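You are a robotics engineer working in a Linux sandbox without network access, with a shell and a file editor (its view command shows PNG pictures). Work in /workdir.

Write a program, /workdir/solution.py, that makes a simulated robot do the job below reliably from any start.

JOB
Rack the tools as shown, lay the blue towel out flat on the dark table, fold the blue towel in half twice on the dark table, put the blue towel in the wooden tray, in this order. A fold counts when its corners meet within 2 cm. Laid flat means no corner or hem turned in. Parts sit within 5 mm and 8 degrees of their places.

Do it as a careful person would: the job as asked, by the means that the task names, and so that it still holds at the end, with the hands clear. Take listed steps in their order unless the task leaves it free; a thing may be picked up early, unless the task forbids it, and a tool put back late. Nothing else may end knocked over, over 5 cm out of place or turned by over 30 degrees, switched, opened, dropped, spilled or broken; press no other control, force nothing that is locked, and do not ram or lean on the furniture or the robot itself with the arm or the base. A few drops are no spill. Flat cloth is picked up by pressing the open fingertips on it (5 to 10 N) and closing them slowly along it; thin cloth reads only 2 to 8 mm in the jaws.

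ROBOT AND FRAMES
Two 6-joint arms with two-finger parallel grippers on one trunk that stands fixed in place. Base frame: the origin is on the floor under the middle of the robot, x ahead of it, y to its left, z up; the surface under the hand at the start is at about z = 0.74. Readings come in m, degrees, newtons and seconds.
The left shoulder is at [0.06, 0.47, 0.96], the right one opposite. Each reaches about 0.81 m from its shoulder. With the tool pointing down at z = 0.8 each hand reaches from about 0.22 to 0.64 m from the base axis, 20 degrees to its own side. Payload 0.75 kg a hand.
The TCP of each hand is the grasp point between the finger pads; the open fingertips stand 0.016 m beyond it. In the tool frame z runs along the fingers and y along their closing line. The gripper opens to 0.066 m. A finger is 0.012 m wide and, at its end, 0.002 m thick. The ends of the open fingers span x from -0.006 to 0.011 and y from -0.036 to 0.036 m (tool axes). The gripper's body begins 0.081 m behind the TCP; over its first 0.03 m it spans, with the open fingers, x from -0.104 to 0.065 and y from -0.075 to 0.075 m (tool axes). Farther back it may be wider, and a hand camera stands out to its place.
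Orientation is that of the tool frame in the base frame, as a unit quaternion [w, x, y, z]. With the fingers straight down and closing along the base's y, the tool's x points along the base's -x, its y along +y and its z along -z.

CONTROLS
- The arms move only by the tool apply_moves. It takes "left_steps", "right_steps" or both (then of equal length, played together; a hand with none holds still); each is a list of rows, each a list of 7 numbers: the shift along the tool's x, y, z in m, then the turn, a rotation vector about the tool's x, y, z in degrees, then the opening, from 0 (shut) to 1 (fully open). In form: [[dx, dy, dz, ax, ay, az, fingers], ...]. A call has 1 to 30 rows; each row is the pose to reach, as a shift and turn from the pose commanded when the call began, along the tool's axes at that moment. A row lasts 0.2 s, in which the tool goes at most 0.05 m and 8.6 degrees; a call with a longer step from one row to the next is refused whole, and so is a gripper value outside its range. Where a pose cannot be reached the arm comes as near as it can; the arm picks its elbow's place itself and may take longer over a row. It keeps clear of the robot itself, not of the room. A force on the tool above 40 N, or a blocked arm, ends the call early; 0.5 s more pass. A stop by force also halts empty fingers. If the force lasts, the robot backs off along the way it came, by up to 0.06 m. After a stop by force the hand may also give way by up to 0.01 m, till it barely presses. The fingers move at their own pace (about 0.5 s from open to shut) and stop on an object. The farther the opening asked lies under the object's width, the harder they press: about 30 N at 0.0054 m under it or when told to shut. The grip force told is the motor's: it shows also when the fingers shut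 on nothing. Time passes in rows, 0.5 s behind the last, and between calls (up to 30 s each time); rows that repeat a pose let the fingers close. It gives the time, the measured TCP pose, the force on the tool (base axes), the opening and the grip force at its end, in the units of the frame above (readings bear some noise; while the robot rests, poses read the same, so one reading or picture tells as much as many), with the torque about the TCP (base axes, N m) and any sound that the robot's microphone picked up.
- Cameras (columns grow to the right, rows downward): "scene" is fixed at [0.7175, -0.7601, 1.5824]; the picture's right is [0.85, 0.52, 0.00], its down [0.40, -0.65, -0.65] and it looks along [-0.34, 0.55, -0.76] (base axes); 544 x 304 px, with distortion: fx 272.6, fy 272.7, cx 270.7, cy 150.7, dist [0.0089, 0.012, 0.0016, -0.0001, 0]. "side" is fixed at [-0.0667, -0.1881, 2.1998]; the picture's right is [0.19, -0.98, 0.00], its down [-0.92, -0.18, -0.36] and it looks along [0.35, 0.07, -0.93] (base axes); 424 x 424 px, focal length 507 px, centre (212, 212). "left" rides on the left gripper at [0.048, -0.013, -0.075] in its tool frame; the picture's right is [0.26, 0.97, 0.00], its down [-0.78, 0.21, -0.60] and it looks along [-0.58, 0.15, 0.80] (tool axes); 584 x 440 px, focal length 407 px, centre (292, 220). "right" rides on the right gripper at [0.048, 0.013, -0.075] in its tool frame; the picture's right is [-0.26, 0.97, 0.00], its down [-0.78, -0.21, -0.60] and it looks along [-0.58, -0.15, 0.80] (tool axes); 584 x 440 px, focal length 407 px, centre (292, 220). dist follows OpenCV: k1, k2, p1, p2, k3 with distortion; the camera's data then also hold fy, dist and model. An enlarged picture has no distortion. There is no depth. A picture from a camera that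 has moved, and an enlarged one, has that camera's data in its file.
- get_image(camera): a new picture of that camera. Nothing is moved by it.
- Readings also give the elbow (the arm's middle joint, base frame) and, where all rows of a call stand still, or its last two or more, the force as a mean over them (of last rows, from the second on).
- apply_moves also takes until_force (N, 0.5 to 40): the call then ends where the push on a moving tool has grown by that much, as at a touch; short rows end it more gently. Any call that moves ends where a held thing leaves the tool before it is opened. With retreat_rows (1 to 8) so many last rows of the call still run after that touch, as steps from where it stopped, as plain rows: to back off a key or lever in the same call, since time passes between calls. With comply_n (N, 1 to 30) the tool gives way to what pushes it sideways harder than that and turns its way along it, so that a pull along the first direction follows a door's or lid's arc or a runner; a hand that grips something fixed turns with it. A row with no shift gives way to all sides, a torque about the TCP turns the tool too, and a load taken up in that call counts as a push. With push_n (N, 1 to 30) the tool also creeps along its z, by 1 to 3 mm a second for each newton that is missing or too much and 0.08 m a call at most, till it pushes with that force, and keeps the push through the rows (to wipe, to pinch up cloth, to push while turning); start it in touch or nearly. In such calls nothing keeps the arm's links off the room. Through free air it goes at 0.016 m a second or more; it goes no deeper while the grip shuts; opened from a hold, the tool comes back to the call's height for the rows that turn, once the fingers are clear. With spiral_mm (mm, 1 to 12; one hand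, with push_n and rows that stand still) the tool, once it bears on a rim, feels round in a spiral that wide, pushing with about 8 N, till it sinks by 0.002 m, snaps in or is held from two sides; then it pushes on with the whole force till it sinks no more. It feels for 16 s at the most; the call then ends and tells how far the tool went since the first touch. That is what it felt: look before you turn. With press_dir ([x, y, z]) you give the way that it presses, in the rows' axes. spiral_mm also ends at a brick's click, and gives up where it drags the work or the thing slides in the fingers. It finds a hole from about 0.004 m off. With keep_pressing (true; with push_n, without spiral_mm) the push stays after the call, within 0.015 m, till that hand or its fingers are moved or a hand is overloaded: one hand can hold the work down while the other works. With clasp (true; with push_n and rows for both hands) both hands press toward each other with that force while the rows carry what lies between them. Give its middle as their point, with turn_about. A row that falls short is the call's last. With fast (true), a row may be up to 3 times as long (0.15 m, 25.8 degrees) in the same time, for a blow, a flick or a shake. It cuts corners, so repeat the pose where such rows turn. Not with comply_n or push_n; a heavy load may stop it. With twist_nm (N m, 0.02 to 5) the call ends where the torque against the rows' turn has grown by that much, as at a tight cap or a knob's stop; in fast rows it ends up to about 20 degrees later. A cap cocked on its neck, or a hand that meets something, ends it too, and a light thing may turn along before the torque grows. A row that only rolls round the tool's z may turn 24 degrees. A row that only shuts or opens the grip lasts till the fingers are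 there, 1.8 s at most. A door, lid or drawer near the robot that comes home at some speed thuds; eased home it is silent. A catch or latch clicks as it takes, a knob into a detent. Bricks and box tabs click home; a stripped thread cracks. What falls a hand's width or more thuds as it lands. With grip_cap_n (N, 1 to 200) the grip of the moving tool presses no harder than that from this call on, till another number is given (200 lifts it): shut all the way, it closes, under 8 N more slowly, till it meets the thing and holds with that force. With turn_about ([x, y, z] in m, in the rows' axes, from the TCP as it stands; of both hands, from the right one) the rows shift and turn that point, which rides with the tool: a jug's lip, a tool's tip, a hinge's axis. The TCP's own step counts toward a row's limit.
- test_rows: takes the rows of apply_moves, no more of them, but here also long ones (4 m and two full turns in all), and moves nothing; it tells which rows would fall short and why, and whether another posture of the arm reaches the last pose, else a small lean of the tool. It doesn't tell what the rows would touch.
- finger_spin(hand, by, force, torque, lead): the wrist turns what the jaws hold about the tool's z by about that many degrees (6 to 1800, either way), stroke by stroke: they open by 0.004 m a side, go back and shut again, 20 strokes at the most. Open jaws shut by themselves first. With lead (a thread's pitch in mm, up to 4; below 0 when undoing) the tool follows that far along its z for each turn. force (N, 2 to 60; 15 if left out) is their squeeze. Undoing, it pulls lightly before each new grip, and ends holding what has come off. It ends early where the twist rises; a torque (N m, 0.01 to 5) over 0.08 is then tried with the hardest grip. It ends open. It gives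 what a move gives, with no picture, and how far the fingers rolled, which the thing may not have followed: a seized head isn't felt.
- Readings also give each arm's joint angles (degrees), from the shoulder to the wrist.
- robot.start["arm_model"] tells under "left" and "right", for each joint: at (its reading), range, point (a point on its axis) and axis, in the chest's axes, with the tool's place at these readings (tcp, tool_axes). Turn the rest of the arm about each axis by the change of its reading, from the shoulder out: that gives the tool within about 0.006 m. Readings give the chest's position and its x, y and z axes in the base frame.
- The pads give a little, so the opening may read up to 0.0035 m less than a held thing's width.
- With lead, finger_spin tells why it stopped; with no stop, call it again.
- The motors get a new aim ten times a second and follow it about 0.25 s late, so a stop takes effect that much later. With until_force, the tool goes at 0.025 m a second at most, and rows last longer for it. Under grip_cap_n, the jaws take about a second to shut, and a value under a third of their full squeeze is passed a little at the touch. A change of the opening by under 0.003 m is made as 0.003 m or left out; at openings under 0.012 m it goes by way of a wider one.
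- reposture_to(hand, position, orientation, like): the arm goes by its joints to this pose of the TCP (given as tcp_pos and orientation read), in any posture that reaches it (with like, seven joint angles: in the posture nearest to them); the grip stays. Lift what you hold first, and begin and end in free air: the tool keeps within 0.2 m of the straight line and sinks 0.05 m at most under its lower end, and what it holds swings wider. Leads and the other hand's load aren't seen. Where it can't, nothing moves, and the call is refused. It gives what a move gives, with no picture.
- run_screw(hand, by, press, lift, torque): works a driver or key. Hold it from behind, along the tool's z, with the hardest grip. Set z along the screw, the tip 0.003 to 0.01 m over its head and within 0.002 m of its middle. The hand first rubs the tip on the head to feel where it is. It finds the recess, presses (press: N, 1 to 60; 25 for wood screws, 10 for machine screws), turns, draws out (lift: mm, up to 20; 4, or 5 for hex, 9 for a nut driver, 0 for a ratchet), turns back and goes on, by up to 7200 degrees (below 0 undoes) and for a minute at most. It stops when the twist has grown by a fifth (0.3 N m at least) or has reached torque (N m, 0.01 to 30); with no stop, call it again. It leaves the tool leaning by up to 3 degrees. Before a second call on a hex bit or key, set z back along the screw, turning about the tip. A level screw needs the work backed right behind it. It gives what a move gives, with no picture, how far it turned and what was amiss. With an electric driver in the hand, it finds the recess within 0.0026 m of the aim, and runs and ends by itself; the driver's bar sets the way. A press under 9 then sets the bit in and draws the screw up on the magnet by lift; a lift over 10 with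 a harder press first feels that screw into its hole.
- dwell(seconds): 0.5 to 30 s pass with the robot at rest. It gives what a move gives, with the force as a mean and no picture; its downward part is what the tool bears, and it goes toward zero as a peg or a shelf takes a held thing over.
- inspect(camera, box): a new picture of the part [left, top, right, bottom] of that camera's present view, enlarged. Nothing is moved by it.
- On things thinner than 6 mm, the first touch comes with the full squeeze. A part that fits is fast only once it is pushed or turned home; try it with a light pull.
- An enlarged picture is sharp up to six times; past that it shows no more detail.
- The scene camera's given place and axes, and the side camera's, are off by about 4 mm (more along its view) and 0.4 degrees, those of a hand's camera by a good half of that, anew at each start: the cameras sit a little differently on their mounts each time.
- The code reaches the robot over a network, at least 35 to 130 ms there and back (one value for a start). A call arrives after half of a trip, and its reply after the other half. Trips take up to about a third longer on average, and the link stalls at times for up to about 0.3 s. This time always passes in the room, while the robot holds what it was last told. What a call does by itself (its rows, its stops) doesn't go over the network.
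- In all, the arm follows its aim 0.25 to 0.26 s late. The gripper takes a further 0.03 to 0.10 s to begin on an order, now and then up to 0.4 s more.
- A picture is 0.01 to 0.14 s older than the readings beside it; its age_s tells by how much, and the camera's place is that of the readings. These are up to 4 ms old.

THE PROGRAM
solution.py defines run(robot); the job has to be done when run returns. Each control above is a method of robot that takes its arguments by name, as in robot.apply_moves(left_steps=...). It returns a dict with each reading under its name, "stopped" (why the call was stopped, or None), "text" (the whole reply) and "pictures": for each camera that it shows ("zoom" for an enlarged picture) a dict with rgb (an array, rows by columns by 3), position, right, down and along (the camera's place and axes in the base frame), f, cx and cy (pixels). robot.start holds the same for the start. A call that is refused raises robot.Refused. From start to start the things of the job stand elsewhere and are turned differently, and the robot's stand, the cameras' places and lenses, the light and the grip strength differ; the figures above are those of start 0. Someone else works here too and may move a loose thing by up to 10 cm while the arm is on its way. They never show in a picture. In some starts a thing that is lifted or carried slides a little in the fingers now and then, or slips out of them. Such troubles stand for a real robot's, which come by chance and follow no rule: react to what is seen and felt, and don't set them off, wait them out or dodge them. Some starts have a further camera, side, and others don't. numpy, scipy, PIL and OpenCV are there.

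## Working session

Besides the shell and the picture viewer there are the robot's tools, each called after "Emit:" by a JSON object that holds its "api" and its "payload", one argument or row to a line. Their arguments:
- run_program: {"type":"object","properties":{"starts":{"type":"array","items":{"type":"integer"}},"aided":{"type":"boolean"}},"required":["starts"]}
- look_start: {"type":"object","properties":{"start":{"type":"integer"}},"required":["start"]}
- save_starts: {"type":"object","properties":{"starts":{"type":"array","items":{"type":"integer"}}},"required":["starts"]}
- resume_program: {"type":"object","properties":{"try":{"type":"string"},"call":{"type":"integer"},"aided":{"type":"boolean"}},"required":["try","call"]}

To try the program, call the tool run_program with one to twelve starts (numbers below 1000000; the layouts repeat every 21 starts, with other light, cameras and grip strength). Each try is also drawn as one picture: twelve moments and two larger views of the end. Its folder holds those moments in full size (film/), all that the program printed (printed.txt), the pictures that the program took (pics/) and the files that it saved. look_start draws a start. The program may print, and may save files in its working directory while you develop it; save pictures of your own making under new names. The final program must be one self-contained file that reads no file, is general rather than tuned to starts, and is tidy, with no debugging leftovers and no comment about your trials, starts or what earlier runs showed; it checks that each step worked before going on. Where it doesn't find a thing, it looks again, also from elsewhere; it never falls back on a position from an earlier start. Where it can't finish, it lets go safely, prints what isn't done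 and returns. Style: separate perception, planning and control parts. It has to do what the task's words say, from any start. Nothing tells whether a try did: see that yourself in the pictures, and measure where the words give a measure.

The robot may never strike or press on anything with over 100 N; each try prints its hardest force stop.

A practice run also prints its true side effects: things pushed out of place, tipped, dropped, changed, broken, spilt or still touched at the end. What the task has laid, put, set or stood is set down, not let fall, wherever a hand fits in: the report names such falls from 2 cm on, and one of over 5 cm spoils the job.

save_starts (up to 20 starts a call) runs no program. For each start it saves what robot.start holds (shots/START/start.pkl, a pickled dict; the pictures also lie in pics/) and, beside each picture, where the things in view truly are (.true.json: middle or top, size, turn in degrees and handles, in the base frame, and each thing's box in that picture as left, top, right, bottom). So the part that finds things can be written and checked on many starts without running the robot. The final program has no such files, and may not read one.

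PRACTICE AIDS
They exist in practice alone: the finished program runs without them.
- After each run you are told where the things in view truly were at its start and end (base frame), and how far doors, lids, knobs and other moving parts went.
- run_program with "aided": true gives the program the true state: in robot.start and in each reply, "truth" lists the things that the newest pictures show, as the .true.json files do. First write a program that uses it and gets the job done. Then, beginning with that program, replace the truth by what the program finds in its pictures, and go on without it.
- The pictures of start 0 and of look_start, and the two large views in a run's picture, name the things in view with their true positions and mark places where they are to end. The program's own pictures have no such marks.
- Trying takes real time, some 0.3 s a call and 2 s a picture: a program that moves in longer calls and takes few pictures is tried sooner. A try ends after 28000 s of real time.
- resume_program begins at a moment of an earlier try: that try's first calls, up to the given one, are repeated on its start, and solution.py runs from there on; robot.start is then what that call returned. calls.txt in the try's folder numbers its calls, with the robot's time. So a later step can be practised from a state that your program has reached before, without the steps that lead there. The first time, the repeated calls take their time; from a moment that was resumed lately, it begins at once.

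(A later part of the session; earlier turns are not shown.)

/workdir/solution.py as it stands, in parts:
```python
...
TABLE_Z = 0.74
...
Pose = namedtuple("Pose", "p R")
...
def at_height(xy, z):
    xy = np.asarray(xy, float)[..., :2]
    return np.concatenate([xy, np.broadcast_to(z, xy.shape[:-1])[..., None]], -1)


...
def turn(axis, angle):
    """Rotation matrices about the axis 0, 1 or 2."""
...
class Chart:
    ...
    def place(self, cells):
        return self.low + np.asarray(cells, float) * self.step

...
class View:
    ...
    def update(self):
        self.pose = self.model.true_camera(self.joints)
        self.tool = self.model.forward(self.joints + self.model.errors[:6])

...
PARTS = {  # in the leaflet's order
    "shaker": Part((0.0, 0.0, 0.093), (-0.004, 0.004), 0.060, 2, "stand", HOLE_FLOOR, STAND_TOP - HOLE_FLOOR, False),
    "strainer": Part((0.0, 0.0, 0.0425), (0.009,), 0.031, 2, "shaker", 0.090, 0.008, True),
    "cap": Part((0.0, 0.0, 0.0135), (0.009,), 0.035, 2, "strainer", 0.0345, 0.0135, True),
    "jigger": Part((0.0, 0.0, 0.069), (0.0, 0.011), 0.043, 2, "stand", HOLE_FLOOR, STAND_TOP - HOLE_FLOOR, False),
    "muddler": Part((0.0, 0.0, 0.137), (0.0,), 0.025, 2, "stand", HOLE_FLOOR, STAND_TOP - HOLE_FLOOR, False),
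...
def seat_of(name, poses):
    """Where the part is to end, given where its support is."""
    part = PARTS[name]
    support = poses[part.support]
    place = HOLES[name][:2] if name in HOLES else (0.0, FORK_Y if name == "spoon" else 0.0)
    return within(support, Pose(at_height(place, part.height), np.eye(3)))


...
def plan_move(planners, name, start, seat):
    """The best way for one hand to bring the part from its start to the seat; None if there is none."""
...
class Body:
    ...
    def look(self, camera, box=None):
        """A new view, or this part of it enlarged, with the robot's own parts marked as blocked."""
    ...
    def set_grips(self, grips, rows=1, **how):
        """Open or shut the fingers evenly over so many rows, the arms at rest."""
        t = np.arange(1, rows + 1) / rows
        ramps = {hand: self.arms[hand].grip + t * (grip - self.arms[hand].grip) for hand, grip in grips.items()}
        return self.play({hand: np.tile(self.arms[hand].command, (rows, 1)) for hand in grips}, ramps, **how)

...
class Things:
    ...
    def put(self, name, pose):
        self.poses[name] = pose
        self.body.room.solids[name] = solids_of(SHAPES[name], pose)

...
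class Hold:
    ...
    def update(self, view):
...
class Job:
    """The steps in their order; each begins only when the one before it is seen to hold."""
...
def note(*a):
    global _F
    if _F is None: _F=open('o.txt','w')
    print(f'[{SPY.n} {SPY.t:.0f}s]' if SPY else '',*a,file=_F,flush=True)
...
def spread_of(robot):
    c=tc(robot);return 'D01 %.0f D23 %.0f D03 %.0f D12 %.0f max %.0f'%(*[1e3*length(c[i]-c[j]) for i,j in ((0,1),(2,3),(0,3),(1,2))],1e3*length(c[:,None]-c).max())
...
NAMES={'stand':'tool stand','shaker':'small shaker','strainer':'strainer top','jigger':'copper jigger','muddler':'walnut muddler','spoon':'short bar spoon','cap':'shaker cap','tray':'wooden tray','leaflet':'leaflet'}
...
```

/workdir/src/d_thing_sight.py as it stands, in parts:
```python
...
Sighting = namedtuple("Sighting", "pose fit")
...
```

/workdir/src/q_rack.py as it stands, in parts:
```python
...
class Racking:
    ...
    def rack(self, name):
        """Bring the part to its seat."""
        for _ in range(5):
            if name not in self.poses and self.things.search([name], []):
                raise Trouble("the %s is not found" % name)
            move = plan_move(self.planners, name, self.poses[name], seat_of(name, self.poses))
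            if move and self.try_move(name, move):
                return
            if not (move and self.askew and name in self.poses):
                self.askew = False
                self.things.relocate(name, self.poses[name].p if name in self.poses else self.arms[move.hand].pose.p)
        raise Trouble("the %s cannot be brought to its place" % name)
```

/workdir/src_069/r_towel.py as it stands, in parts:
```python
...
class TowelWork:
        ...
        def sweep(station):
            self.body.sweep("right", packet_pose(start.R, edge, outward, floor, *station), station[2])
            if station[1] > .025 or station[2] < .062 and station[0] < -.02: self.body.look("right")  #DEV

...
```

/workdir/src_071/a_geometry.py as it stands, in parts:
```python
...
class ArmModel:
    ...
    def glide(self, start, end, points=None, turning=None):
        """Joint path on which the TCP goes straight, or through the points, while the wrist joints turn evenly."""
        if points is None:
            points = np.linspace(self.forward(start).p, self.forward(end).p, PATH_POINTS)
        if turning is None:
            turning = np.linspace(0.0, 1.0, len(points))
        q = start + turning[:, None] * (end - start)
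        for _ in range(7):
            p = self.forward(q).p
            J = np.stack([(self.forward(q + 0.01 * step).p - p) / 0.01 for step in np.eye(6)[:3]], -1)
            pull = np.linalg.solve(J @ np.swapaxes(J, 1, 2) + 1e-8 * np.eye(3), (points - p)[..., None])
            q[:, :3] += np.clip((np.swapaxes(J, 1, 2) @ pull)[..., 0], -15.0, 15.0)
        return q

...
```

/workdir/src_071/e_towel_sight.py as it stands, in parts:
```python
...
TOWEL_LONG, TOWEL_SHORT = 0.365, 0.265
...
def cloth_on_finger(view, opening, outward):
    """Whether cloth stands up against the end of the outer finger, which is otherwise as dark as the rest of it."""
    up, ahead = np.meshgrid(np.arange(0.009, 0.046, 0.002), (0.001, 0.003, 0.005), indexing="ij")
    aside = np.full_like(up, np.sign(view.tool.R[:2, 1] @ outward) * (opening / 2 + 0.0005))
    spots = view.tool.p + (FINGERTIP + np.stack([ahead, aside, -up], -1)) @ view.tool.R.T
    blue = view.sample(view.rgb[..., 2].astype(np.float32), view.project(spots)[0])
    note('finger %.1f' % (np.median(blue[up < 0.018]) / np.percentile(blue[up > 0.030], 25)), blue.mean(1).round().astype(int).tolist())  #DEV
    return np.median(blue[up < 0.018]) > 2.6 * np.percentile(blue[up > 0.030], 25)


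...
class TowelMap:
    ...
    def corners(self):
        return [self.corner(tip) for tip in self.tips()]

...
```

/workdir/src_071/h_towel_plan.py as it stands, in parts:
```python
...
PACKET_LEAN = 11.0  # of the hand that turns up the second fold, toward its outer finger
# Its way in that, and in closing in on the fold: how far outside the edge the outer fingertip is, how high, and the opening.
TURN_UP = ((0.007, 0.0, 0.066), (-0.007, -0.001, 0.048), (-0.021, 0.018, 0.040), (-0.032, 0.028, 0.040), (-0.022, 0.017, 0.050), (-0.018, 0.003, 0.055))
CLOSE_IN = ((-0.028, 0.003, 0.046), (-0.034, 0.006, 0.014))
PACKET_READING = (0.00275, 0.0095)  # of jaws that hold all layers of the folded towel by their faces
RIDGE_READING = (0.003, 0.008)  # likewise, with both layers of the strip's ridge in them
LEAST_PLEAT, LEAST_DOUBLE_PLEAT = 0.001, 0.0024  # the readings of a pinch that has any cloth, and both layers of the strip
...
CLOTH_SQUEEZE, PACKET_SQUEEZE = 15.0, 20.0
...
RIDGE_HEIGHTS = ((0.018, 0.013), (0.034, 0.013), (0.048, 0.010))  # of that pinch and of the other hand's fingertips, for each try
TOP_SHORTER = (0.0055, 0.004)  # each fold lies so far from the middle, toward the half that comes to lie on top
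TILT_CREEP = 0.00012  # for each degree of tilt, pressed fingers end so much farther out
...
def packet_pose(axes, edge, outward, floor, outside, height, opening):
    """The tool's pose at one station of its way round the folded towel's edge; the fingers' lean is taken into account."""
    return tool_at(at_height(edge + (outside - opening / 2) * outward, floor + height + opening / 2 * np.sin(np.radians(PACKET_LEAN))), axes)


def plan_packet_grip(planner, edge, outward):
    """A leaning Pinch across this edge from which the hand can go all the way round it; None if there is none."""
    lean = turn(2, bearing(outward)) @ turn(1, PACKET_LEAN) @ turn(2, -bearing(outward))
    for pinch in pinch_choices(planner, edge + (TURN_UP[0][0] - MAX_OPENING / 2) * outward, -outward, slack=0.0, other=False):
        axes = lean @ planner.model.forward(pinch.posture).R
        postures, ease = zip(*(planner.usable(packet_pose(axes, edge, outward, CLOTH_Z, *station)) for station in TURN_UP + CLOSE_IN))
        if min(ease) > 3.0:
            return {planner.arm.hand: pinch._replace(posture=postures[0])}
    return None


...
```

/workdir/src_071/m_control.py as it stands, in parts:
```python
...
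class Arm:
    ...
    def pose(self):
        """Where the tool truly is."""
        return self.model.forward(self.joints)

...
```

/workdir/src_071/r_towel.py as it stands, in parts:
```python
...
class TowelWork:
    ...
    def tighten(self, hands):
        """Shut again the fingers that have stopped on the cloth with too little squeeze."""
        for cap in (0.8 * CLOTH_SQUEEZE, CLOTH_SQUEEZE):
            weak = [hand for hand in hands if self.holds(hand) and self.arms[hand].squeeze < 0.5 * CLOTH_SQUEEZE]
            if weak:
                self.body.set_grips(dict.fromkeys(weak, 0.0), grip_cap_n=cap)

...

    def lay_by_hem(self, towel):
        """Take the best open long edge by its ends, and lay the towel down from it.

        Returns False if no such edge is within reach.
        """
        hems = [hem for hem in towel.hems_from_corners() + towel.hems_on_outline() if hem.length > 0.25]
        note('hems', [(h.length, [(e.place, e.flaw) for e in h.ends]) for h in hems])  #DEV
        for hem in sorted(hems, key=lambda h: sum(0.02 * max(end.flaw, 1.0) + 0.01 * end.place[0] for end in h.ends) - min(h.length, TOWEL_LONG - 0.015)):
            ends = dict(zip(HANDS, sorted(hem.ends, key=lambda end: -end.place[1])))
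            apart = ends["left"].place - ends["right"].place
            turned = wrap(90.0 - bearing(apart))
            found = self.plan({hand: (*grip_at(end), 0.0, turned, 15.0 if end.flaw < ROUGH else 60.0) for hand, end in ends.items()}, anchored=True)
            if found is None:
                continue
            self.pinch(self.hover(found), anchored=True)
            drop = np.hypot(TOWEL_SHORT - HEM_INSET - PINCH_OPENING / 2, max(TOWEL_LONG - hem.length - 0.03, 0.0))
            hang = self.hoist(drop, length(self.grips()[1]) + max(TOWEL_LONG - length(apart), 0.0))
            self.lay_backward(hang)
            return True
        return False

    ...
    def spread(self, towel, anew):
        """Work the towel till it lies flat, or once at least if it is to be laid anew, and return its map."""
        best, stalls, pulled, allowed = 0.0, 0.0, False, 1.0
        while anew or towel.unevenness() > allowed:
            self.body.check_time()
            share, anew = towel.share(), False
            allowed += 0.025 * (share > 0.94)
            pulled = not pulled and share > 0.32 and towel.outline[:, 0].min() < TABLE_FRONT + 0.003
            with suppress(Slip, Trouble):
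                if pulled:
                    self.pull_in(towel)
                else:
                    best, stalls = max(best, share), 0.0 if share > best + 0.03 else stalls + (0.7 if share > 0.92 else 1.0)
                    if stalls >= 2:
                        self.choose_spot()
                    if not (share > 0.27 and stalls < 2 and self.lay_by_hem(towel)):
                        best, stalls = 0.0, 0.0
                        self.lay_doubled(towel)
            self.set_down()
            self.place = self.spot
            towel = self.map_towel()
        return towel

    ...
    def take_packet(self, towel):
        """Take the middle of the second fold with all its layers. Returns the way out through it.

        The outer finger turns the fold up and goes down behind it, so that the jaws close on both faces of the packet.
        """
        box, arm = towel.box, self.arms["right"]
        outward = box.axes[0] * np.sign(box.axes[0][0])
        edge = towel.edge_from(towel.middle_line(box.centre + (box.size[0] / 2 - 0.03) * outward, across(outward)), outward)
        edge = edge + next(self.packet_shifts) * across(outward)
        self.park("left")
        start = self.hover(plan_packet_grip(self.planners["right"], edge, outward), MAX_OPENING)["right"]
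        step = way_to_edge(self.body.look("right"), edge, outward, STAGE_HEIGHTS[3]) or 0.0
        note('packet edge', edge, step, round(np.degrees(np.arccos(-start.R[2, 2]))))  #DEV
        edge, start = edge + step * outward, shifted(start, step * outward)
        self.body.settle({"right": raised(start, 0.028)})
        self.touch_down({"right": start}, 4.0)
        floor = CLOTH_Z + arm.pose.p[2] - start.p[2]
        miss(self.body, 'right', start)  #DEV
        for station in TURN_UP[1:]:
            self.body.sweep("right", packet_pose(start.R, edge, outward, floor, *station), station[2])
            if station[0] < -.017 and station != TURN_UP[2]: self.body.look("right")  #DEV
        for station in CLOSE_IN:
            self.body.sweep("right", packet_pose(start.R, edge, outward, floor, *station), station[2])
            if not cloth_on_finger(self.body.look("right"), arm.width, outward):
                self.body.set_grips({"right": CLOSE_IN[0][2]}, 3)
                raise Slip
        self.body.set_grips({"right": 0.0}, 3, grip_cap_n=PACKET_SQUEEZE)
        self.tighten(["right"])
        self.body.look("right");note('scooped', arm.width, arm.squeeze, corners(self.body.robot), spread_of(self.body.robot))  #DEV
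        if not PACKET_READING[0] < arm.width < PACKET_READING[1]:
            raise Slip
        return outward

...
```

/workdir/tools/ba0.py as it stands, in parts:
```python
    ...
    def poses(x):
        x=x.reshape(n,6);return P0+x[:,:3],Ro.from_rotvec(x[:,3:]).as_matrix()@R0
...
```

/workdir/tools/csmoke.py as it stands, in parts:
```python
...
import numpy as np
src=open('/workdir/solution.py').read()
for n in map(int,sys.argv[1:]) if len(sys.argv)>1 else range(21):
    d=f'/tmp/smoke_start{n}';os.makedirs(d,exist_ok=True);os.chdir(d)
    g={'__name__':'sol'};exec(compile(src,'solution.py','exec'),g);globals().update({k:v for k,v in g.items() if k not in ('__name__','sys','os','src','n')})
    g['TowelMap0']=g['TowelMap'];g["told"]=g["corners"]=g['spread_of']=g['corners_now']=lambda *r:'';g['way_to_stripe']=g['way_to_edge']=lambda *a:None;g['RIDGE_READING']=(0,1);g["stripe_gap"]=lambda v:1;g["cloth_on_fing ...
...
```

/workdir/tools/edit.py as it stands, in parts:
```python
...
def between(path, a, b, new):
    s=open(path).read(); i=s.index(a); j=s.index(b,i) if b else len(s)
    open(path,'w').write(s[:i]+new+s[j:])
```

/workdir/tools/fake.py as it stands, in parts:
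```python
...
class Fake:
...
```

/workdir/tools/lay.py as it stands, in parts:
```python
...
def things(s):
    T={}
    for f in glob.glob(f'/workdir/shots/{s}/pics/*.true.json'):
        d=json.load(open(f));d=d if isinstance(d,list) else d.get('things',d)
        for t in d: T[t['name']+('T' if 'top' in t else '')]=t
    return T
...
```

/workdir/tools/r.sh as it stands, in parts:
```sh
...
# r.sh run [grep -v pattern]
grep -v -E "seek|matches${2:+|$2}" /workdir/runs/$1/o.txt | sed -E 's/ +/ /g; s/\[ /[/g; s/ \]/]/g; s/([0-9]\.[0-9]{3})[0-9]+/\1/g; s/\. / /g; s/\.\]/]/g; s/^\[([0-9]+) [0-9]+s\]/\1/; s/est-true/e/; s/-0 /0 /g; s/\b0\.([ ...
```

```bash
cd /workdir; for s in 124 126 127 128 129 130 131 132 134; do echo == $s; grep -E "folded|layer|STAGE [234]" runs/071_start$s/o.txt | sed -E 's/ +/ /g; s/^\[([0-9]+) [0-9]+s\]/\1/' | awk '{if($1!=p){printf "\n%s",$1};p=$1;$1="";printf " |%s",$0}' | cut -c1-150 | head -5; echo; done; cd tools; rm -f ../view/a.png; python top.py 4 0.0007 0.125 071_start131:m560,m588 071_start134:m668,m706 071_start130:m641 071_start132:m770 070_start114:m516 070_start122:m477 2>&1 | tail -3
```

```text
== 124

617 | folded 1 [-1. -3.] 8 | STAGE 2 2 [0.378 0.144] D01 6 D23 6 D03 375 D12 373 max 378
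659 | folded 2 [8. 3.] 9 | layer 0.009 | STAGE 3 3 [0.2 0.1461] D01 10 D23 9 D03 6 D12 6 max 10
687 | folded 2 [9. 5.] 13 | layer 0.011 | STAGE 3 3 [0.2036 0.1479] D01 10 D23 8 D03 7 D12 6 max 10
715 | folded 2 [6. 4.] 11 | layer 0.010 | STAGE 3 3 [0.2024 0.1468] D01 10 D23 9 D03 7 D12 6 max 10

== 126

555 | folded 1 [-3. 6.] 14 | STAGE 2 2 [0.3765 0.153 ] D01 4 D23 8 D03 374 D12 377 max 380
597 | folded 2 [ 8. 11.] 14 | layer 0.010 | STAGE 3 3 [0.2006 0.1542] D01 8 D23 5 D03 6 D12 2 max 9
625 | folded 2 [8. 4.] 11 | layer 0.013 | STAGE 3 3 [0.2018 0.1469] D01 8 D23 10 D03 6 D12 2 max 10
651 | folded 2 [6. 5.] 11 | layer 0.012 | STAGE 3 3 [0.1988 0.1476] D01 9 D23 11 D03 7 D12 2 max 12

== 127

465 | folded 1 [-1. 3.] 12 | STAGE 2 2 [0.378 0.15 ] D01 7 D23 3 D03 376 D12 374 max 378
505 | folded 2 [9. 7.] 14 | layer 0.012 | STAGE 3 3 [0.1997 0.1499] D01 7 D23 11 D03 14 D12 6 max 16
538 | folded 2 [8. 2.] 13 | layer 0.012 | STAGE 3 3 [0.2007 0.1448] D01 9 D23 12 D03 10 D12 6 max 17
564 | folded 2 [9. 2.] 14 | layer 0.013 | STAGE 3 3 [0.2023 0.1453] D01 9 D23 11 D03 9 D12 5 max 16

== 128

559 | folded 1 [-1. -3.] 9 | STAGE 2 2 [0.3784 0.1433] D01 9 D23 4 D03 375 D12 369 max 376
618 | folded 2 [18. 26.] 39 | folded 1 [-161. 11.] 161 | STAGE 3 0 [0.2182 0.1689] D01 44 D23 16 D03 64 D12 39 max 80
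829 | folded 1 [ 0. -3.] 9 | STAGE 2 2 [0.3795 0.144 ] D01 11 D23 4 D03 376 D12 372 max 379

== 129

525 | folded 1 [ 4. 102.] 102 | STAGE 2 0 [0.3831 0.2473] D01 234 D23 211 D03 374 D12 374 max 437
682 | folded 1 [1. 1.] 15 | STAGE 2 2 [0.3804 0.1492] D01 11 D23 3 D03 376 D12 369 max 379
736 | folded 2 [11. 20.] 25 | folded 1 [-176. 20.] 176 | STAGE 3 0 [0.2026 0.1634] D01 12 D23 8 D03 21 D12 19 max 27

== 130

536 | folded 1 [0. 8.] 16 | STAGE 2 2 [0.3795 0.153 ] D01 4 D23 6 D03 375 D12 375 max 377
575 | folded 2 [8. 4.] 10 | layer 0.015 | STAGE 3 3 [0.2003 0.1468] D01 6 D23 13 D03 16 D12 9 max 16
602 | folded 2 [7. 3.] 11 | layer 0.014 | STAGE 3 3 [0.2027 0.1456] D01 5 D23 13 D03 17 D12 9 max 17
641 | folded 2 [-4. -0.] 5 | layer 0.012

== 131

511 | folded 1 [-1. -1.] 8 | STAGE 2 2 [0.378 0.1455] D01 3 D23 22 D03 367 D12 379 max 379
560 | folded 2 [8. 8.] 14 | layer 0.011 | STAGE 3 3 [0.201 0.1511] D01 19 D23 21 D03 25 D12 4 max 25
588 | folded 2 [10. 7.] 14 | layer 0.012 | STAGE 3 3 [0.2014 0.1504] D01 18 D23 22 D03 25 D12 3 max 25
613 | folded 2 [9. 8.] 14 | layer 0.012 | STAGE 3 3 [0.2008 0.1514] D01 20 D23 23 D03 26 D12 4 max 26

== 132

729 | folded 1 [5. 5.] 22 | STAGE 2 2 [0.3842 0.1538] D01 18 D23 9 D03 376 D12 372 max 383
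770 | folded 2 [9. 6.] 20 | folded 1 [-178. -2.] 178 | STAGE 3 0 [0.2011 0.1486] D01 8 D23 38 D03 27 D12 5 max 38

== 134

620 | folded 1 [4. 6.] 15 | STAGE 2 2 [0.3827 0.1532] D01 4 D23 9 D03 374 D12 377 max 381
668 | folded 2 [9. 1.] 10 | layer 0.013 | STAGE 3 3 [0.2059 0.1442] D01 19 D23 14 D03 21 D12 21 max 30
706 | folded 2 [ 1. -1.] 7 | layer 0.014
708 | STAGE 4 4 [0.1921 0.1416] D01 15 D23 3 D03 11 D12 6 max 15
```

View /workdir/view/a.png

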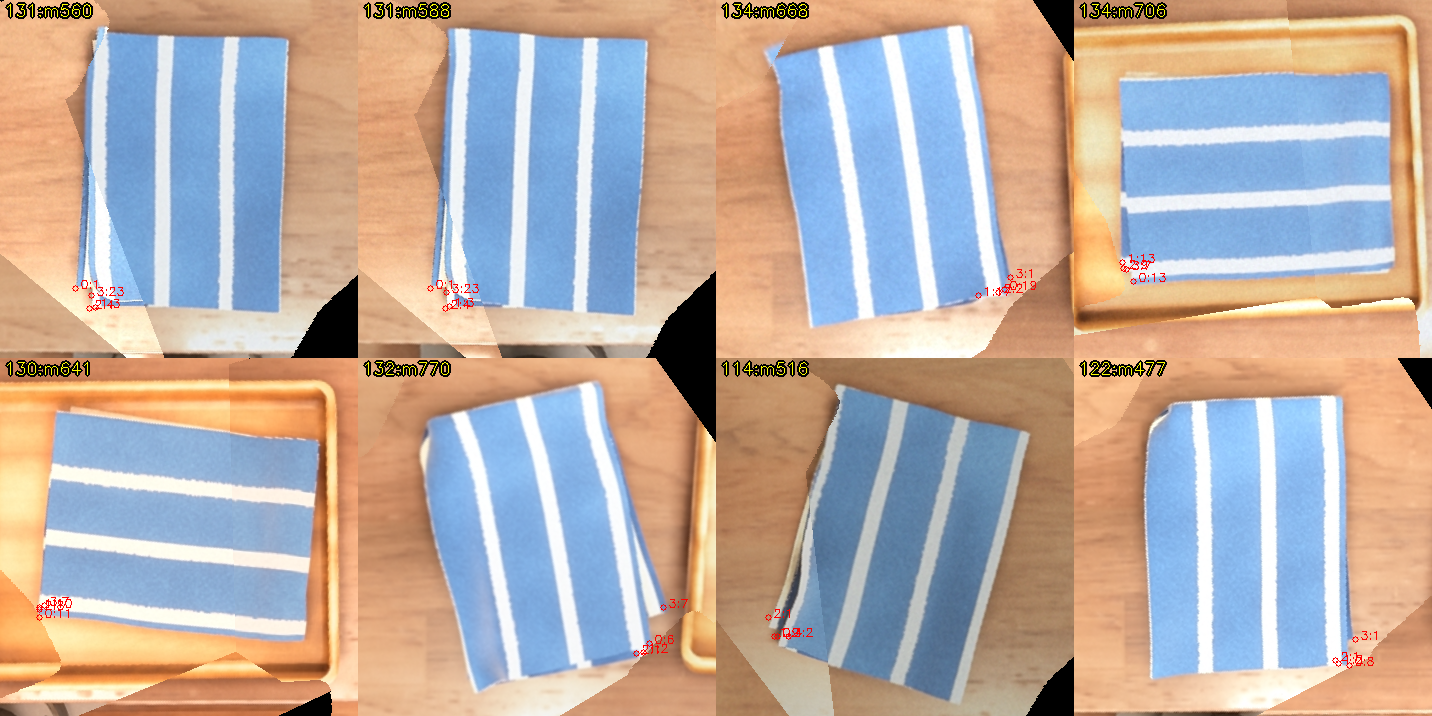

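```bash
cd /workdir; tools/e.sh <<'EOF'
sub('src/h_towel_plan.py','TOP_SHORTER = (0.0055, 0.004)','TOP_SHORTER = (0.002, 0.0035)')
sub('src/h_towel_plan.py','PACKET_READING = (0.00275, 0.0095)  # of jaws that hold all layers of the folded towel by their faces\nRIDGE_READING = (0.003, 0.008)  # likewise, with both layers of the strip\'s ridge in them',
 'LEAST_PACKET, LEAST_PACKET_PLEAT = 0.00275, 0.0056  # the readings of jaws that hold all layers of the folded towel: as they lie, and in a pleat\nRIDGE_READING = (0.003, 0.008)  # of jaws with both layers of the strip\'s ridge in them')
sub('src/h_towel_plan.py','''# Its way in that, and in closing in on the fold: how far outside the edge the outer fingertip is, how high, and the opening.
TURN_UP = ((0.007, 0.0, 0.066), (-0.007, -0.001, 0.048), (-0.021, 0.018, 0.040), (-0.032, 0.028, 0.040), (-0.022, 0.017, 0.050), (-0.018, 0.003, 0.055))
CLOSE_IN = ((-0.028, 0.003, 0.046), (-0.034, 0.006, 0.014))''','''# Its way in that, and in closing in on the fold: how far outside the edge the outer fingertip is, how high, and the opening.
TURN_UP = ((0.007, 0.0, 0.066), (-0.007, -0.001, 0.048), (-0.021, 0.018, 0.040), (-0.032, 0.028, 0.040), (-0.022, 0.017, 0.050),
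           (-0.018, 0.003, 0.055), (-0.028, 0.003, 0.046))
CLOSE_IN = (-0.034, 0.005, 0.014)''')
sub('src/h_towel_plan.py','for station in TURN_UP + CLOSE_IN))','for station in (*TURN_UP, CLOSE_IN)))')
between('src/r_towel.py','''        for station in TURN_UP[1:]:''','''        return outward''','''        for station in TURN_UP[1:]:
            self.body.sweep("right", packet_pose(start.R, edge, outward, floor, *station), station[2])
        stands_up = cloth_on_finger(self.body.look("right"), arm.width, outward)
        self.body.sweep("right", packet_pose(start.R, edge, outward, floor, *CLOSE_IN), CLOSE_IN[2])
        self.body.set_grips({"right": 0.0}, 3, grip_cap_n=PACKET_SQUEEZE)
        self.tighten(["right"])
        self.body.look("right");note('scooped', arm.width, arm.squeeze, stands_up, corners(self.body.robot), spread_of(self.body.robot))  #DEV
        if arm.width < (LEAST_PACKET if stands_up else LEAST_PACKET_PLEAT):
            raise Slip
''')
sub('src/r_towel.py','''        The outer finger turns the fold up and goes down behind it, so that the jaws close on both faces of the packet.
''','''        The outer finger turns the fold up and goes down again. Either the fold stays standing, and the jaws close on both faces
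        of the packet, or it follows the finger, and all layers arch into a pleat.
''')
sub('src/e_towel_sight.py','> 2.6 * np.percentile','> 4.3 * np.percentile')
sub('src/r_towel.py','''    def lay_by_hem(self, towel):
        """Take the best open long edge by its ends, and lay the towel down from it.
''','''    def lay_by_hem(self, towel, change):
        """Take the best open long edge by its ends, for a change rather the far one, and lay the towel down from it.
''')
sub('src/r_towel.py','''        for hem in sorted(hems, key=lambda h: sum(0.02 * max(end.flaw, 1.0) + 0.01 * end.place[0] for end in h.ends) - min(h.length, TOWEL_LONG - 0.015)):
''','''        far = -0.1 if change else 0.01
        for hem in sorted(hems, key=lambda h: sum(0.02 * max(end.flaw, 1.0) + far * end.place[0] for end in h.ends) - min(h.length, TOWEL_LONG - 0.015)):
''')
sub('src/r_towel.py','self.lay_by_hem(towel))','self.lay_by_hem(towel, stalls > 0 and share > 0.8))')
EOF
grep -n "PACKET_READING\|CLOSE_IN" src/*.py | cut -c1-140; tools/build.sh exp/j1.py; cd tools; cat > rp.py <<'EOF'
import sys,os
from fake import Fake
from lay import things
import numpy as np
for n in range(21):
    d=f'/tmp/smoke_start{n}';os.makedirs(d,exist_ok=True);os.chdir(d)
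    g={'__name__':'sol'};exec(compile(open('/workdir/solution.py').read(),'solution.py','exec'),g);globals().update({k:v for k,v in g.items() if k not in ('__name__','sys','os','n')})
    F=Fake(n);F.truth={};T=things(n%21);T.update(things(n%21+21) if n%21<19 else {})
    job=Job(F);job.body.room.wall_y=.8
    for name in ('stand','leaflet','tray'):
        t=T.get(NAMES[name])
        if t: job.things.put(name,Pose(at_height(t['centre'][:2],TABLE_Z),turn(2,t['yaw'])))
    for name in PARTS: job.things.put(name,seat_of(name,job.things.poses))
    m=plan_move(job.body.planners,'spoon',job.things.poses['spoon'],seat_of('spoon',job.things.poses))
    print(n,m and (m.hand,round(m.cost,1)),end='; ',flush=True)
EOF
(timeout 100 python rp.py 2>&1 | tail -5 | cut -c1-700) & (ONLY="map w+ far f1 f2 intray t+" timeout 170 python csmoke.py 3 2>&1 | tail -12 | cut -c1-220); wait
```

```text
src/h_towel_plan.py:10:CLOSE_IN = (-0.034, 0.005, 0.014)
src/h_towel_plan.py:136:        postures, ease = zip(*(planner.usable(packet_pose(axes, edge, outward, CLOTH_Z, *station)) for station in (*
src/r_towel.py:521:        self.body.sweep("right", packet_pose(start.R, edge, outward, floor, *CLOSE_IN), CLOSE_IN[2])
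Traceback (most recent call last):
  File "/workdir/tools/csmoke.py", line 39, in wing
    m.hems_from_corners=lambda:[Hem([Corner(a,unit(w+i),w,.5),Corner(e,unit(i-w),-w,2.)],length(e-a))];m.hems_on_outline=lambda:[];return W.lay_by_hem(m)
                                                                                                                                          ~~~~~~~~~~~~^^^
TypeError: TowelWork.lay_by_hem() missing 1 required positional argument: 'change'
0 ('left', np.float64(7.4)); 1 ('left', np.float64(5.8)); 2 ('left', np.float64(5.9)); 3 ('left', np.float64(10.6)); 4 ('left', np.float64(8.1)); 5 ('left', np.float64(5.8)); 6 ('left', np.float64(5.3)); 7 ('left', np.float64(11.1)); 8 ('left', np.float64(5.5)); 9 ('left', np.float64(5.9)); 10 ('left', np.float64(5.8)); 11 ('left', np.float64(6.0)); 12 ('left', np.float64(8.2)); 13 ('left', np.float64(17.1)); 14 ('left', np.float64(12.2)); 15 ('left', np.float64(5.8)); 16 ('left', np.float64(5.8)); 17 ('left', np.float64(9.4)); 18 ('left', np.float64(5.7)); 19 ('left', np.float64(5.7)); 20 ('left', np.float64(5.2)); 
```

```bash
cd /workdir; sed -i 's/W.lay_by_hem(m)/W.lay_by_hem(m,True)/' tools/csmoke.py; sed -i 's/for _ in range(5):\n            if name not in/XX/' src/q_rack.py; tools/e.sh <<'EOF'
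sub('src/q_rack.py','''        for _ in range(5):
            if name not in self.poses''','''        for _ in range(7):
            if name not in self.poses''')
EOF
tools/build.sh exp/j1.py; cd tools; python - <<'EOF'
s=open('rsmoke.py').read()
s=s.replace("    for name in PARTS:\n        F.thick","""    ap=g['align_part'];k=[0]
    def align_part(sh,p,v,shift):
        f=ap(sh,p,v,shift)
        if sh.red_spot is not None and 'spoon' in K.racked and k[0]<2: k[0]+=1;print('askew');return Sighting(Pose(f.pose.p+.007*(k[0]==1)*p.R[:,0],p.R),.9)
        return f
    g['align_part']=align_part
    for name in PARTS:
        F.thick""")
open('rsmoke.py','w').write(s)
EOF
(timeout 170 python rsmoke.py 3 2>&1 | grep -v "miss\|above\|held\|stand " | tail -18 | cut -c1-200) & (ONLY="map w+ far f1 f2 intray t+" timeout 170 python csmoke.py 3 2>&1 | tail -12 | cut -c1-220); wait; grep -E "RACK|SLIP|^.* in |SIDE|check" ../runs/071_start133/o.txt | sed -n '4,40p' | cut -c1-150
```

```text
3 [0.415 0.055] crowd 0.19 [ 0.48 -0.03] cover 1.000 map 6 gap 48 w+ 57 gap 54 far 55 gap 105 f1 32 gap 69 f2 61 gap 7 intray 71 gap 106 t+ 43 gap 146 []
shaker 237
strainer 268
cap 297
jigger 326
muddler 360
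askew
askew
spoon 429
['lay the towel flat', 'fold it in half', 'fold it in half again', 'put it in the tray']
[65 95s] == RACK strainer left -60.0 1.6 tilt 24
[94 124s] in 6.6 False [ 1. -1.] foot 0.846 tilt 0/1
[100 130s] SIDE 1.13 0.34 skew [0.2 0.8 0. ] off [ 1.  -0.5  8. ] was [ 0.6 -0.1  5.8]
[111 141s] in 8.5 False [0. 0.] foot 0.846 tilt 0/2
[115 143s] SIDE 1.07 0.39 skew [0.6 1.2 0. ] off [-2.6  0.8  8. ] was [-1.7  0.7  8.4]
[124 151s] in 8.0 False [ 1. -2.] foot 0.846 tilt 1/1
[128 153s] SIDE 0.98 0.47 skew [0.6 0.7 0. ] off [-0.3 -1.7  8. ] was [-0.3 -1.5  7.8]
[138 163s] in 8.1 False [1. 1.] foot 0.846 tilt 1/1
[142 165s] SIDE 0.93 0.46 skew [0.4 0.6 0. ] off [1.1 1.8 8. ] was [1.  0.5 8.1]
[153 175s] in 7.8 False [-2. -2.] foot 0.846 tilt 0/1
[157 177s] SIDE 0.90 0.43 skew [0.9 0.7 0. ] off [-2.4 -2.1  8. ] was [-1.1 -0.7  7.7]
[168 188s] in 8.5 False [2. 0.] foot 0.846 tilt 0/2
[172 190s] SIDE 0.91 0.67 skew [0.8 0.8 0. ] off [0.8 0.6 8. ] was [-1.1  0.5 10.2]
[186 216s] == RACK strainer left -60.0 1.6 tilt 24
[213 242s] in 7.3 False [ 0. -1.] foot 0.846 tilt 1/1
[219 249s] SIDE 1.15 0.43 skew [1.1 0.8 0. ] off [ 1.9 -0.2  8. ] was [1.1 0.1 7.3]
[231 260s] in 7.4 False [-1. -1.] foot 0.845 tilt 1/1
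[235 262s] SIDE 1.11 0.40 skew [-2.2  2.2  0. ] off [ 2.8 -3.6  8. ] was [ 2.3 -0.8  7.5]
[245 272s] in 7.4 False [ 1. -1.] foot 0.843 tilt 3/2
[249 274s] SIDE 0.97 0.42 skew [0.2 1.2 0. ] off [-5.  -2.   8.2] was [-2.  -1.6  7.3]
[260 284s] in 9.3 False [2. 2.] foot 0.846 tilt 0/0
[264 286s] SIDE 1.06 0.53 skew [-1.6  2.7  0. ] off [4.7 1.4 8. ] was [0.7 0.1 9.3]
[275 297s] in 8.0 False [-1. -1.] foot 0.845 tilt 1/0
[279 298s] SIDE 0.83 0.42 skew [-0.2  2.2  0. ] off [-3.  -1.2  8. ] was [-1.5 -0.3  8. ]
[292 311s] in 7.8 False [0. 0.] foot 0.845 tilt 1/3
[296 313s] SIDE 0.88 0.54 skew [0.7 1.  0. ] off [-4.4  0.3  8. ] was [-2.1 -1.5  7.8]
[312 340s] == RACK strainer left -60.0 1.5 tilt 24
[341 369s] in 7.9 False [-2.  0.] foot 0.846 tilt 1/0
[347 376s] SIDE 1.12 0.35 skew [1.  0.9 0. ] off [-2.1 -0.5  8. ] was [-0.6  1.1  6.5]
[357 385s] in -0.2 True [0. 0.] foot 0.838 tilt 0/0
[360 388s] check 0.60 [-0.1 -2.5  0. ] est-true [-1.3 -3.9  0. ] tilt 0.0/0 SEAT [-1.5 -1.1] foot 0.838 tilt 0
[360 388s] == RACK cap left -105.0 1.9 tilt 24
[394 427s] in -1.3 True [0. 0.] foot 0.872 tilt 0/0
[397 431s] check 0.82 [-0.3  0.   0. ] est-true [-1.3 -4.2 -0.1] tilt 0.0/0 SEAT [-1.5 -1.1] foot 0.872 tilt 0
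[397 431s] == RACK jigger left 7.5 0.5 tilt 6
[429 465s] in 23.2 False [-1.1  0.5] foot 0.770 tilt 3
[435 472s] SIDE 1.36 0.60 skew [-0.8  2.1  0. ] off [ 0.9 -3.7 24. ] was [ 0.8  1.2 23.2]
```

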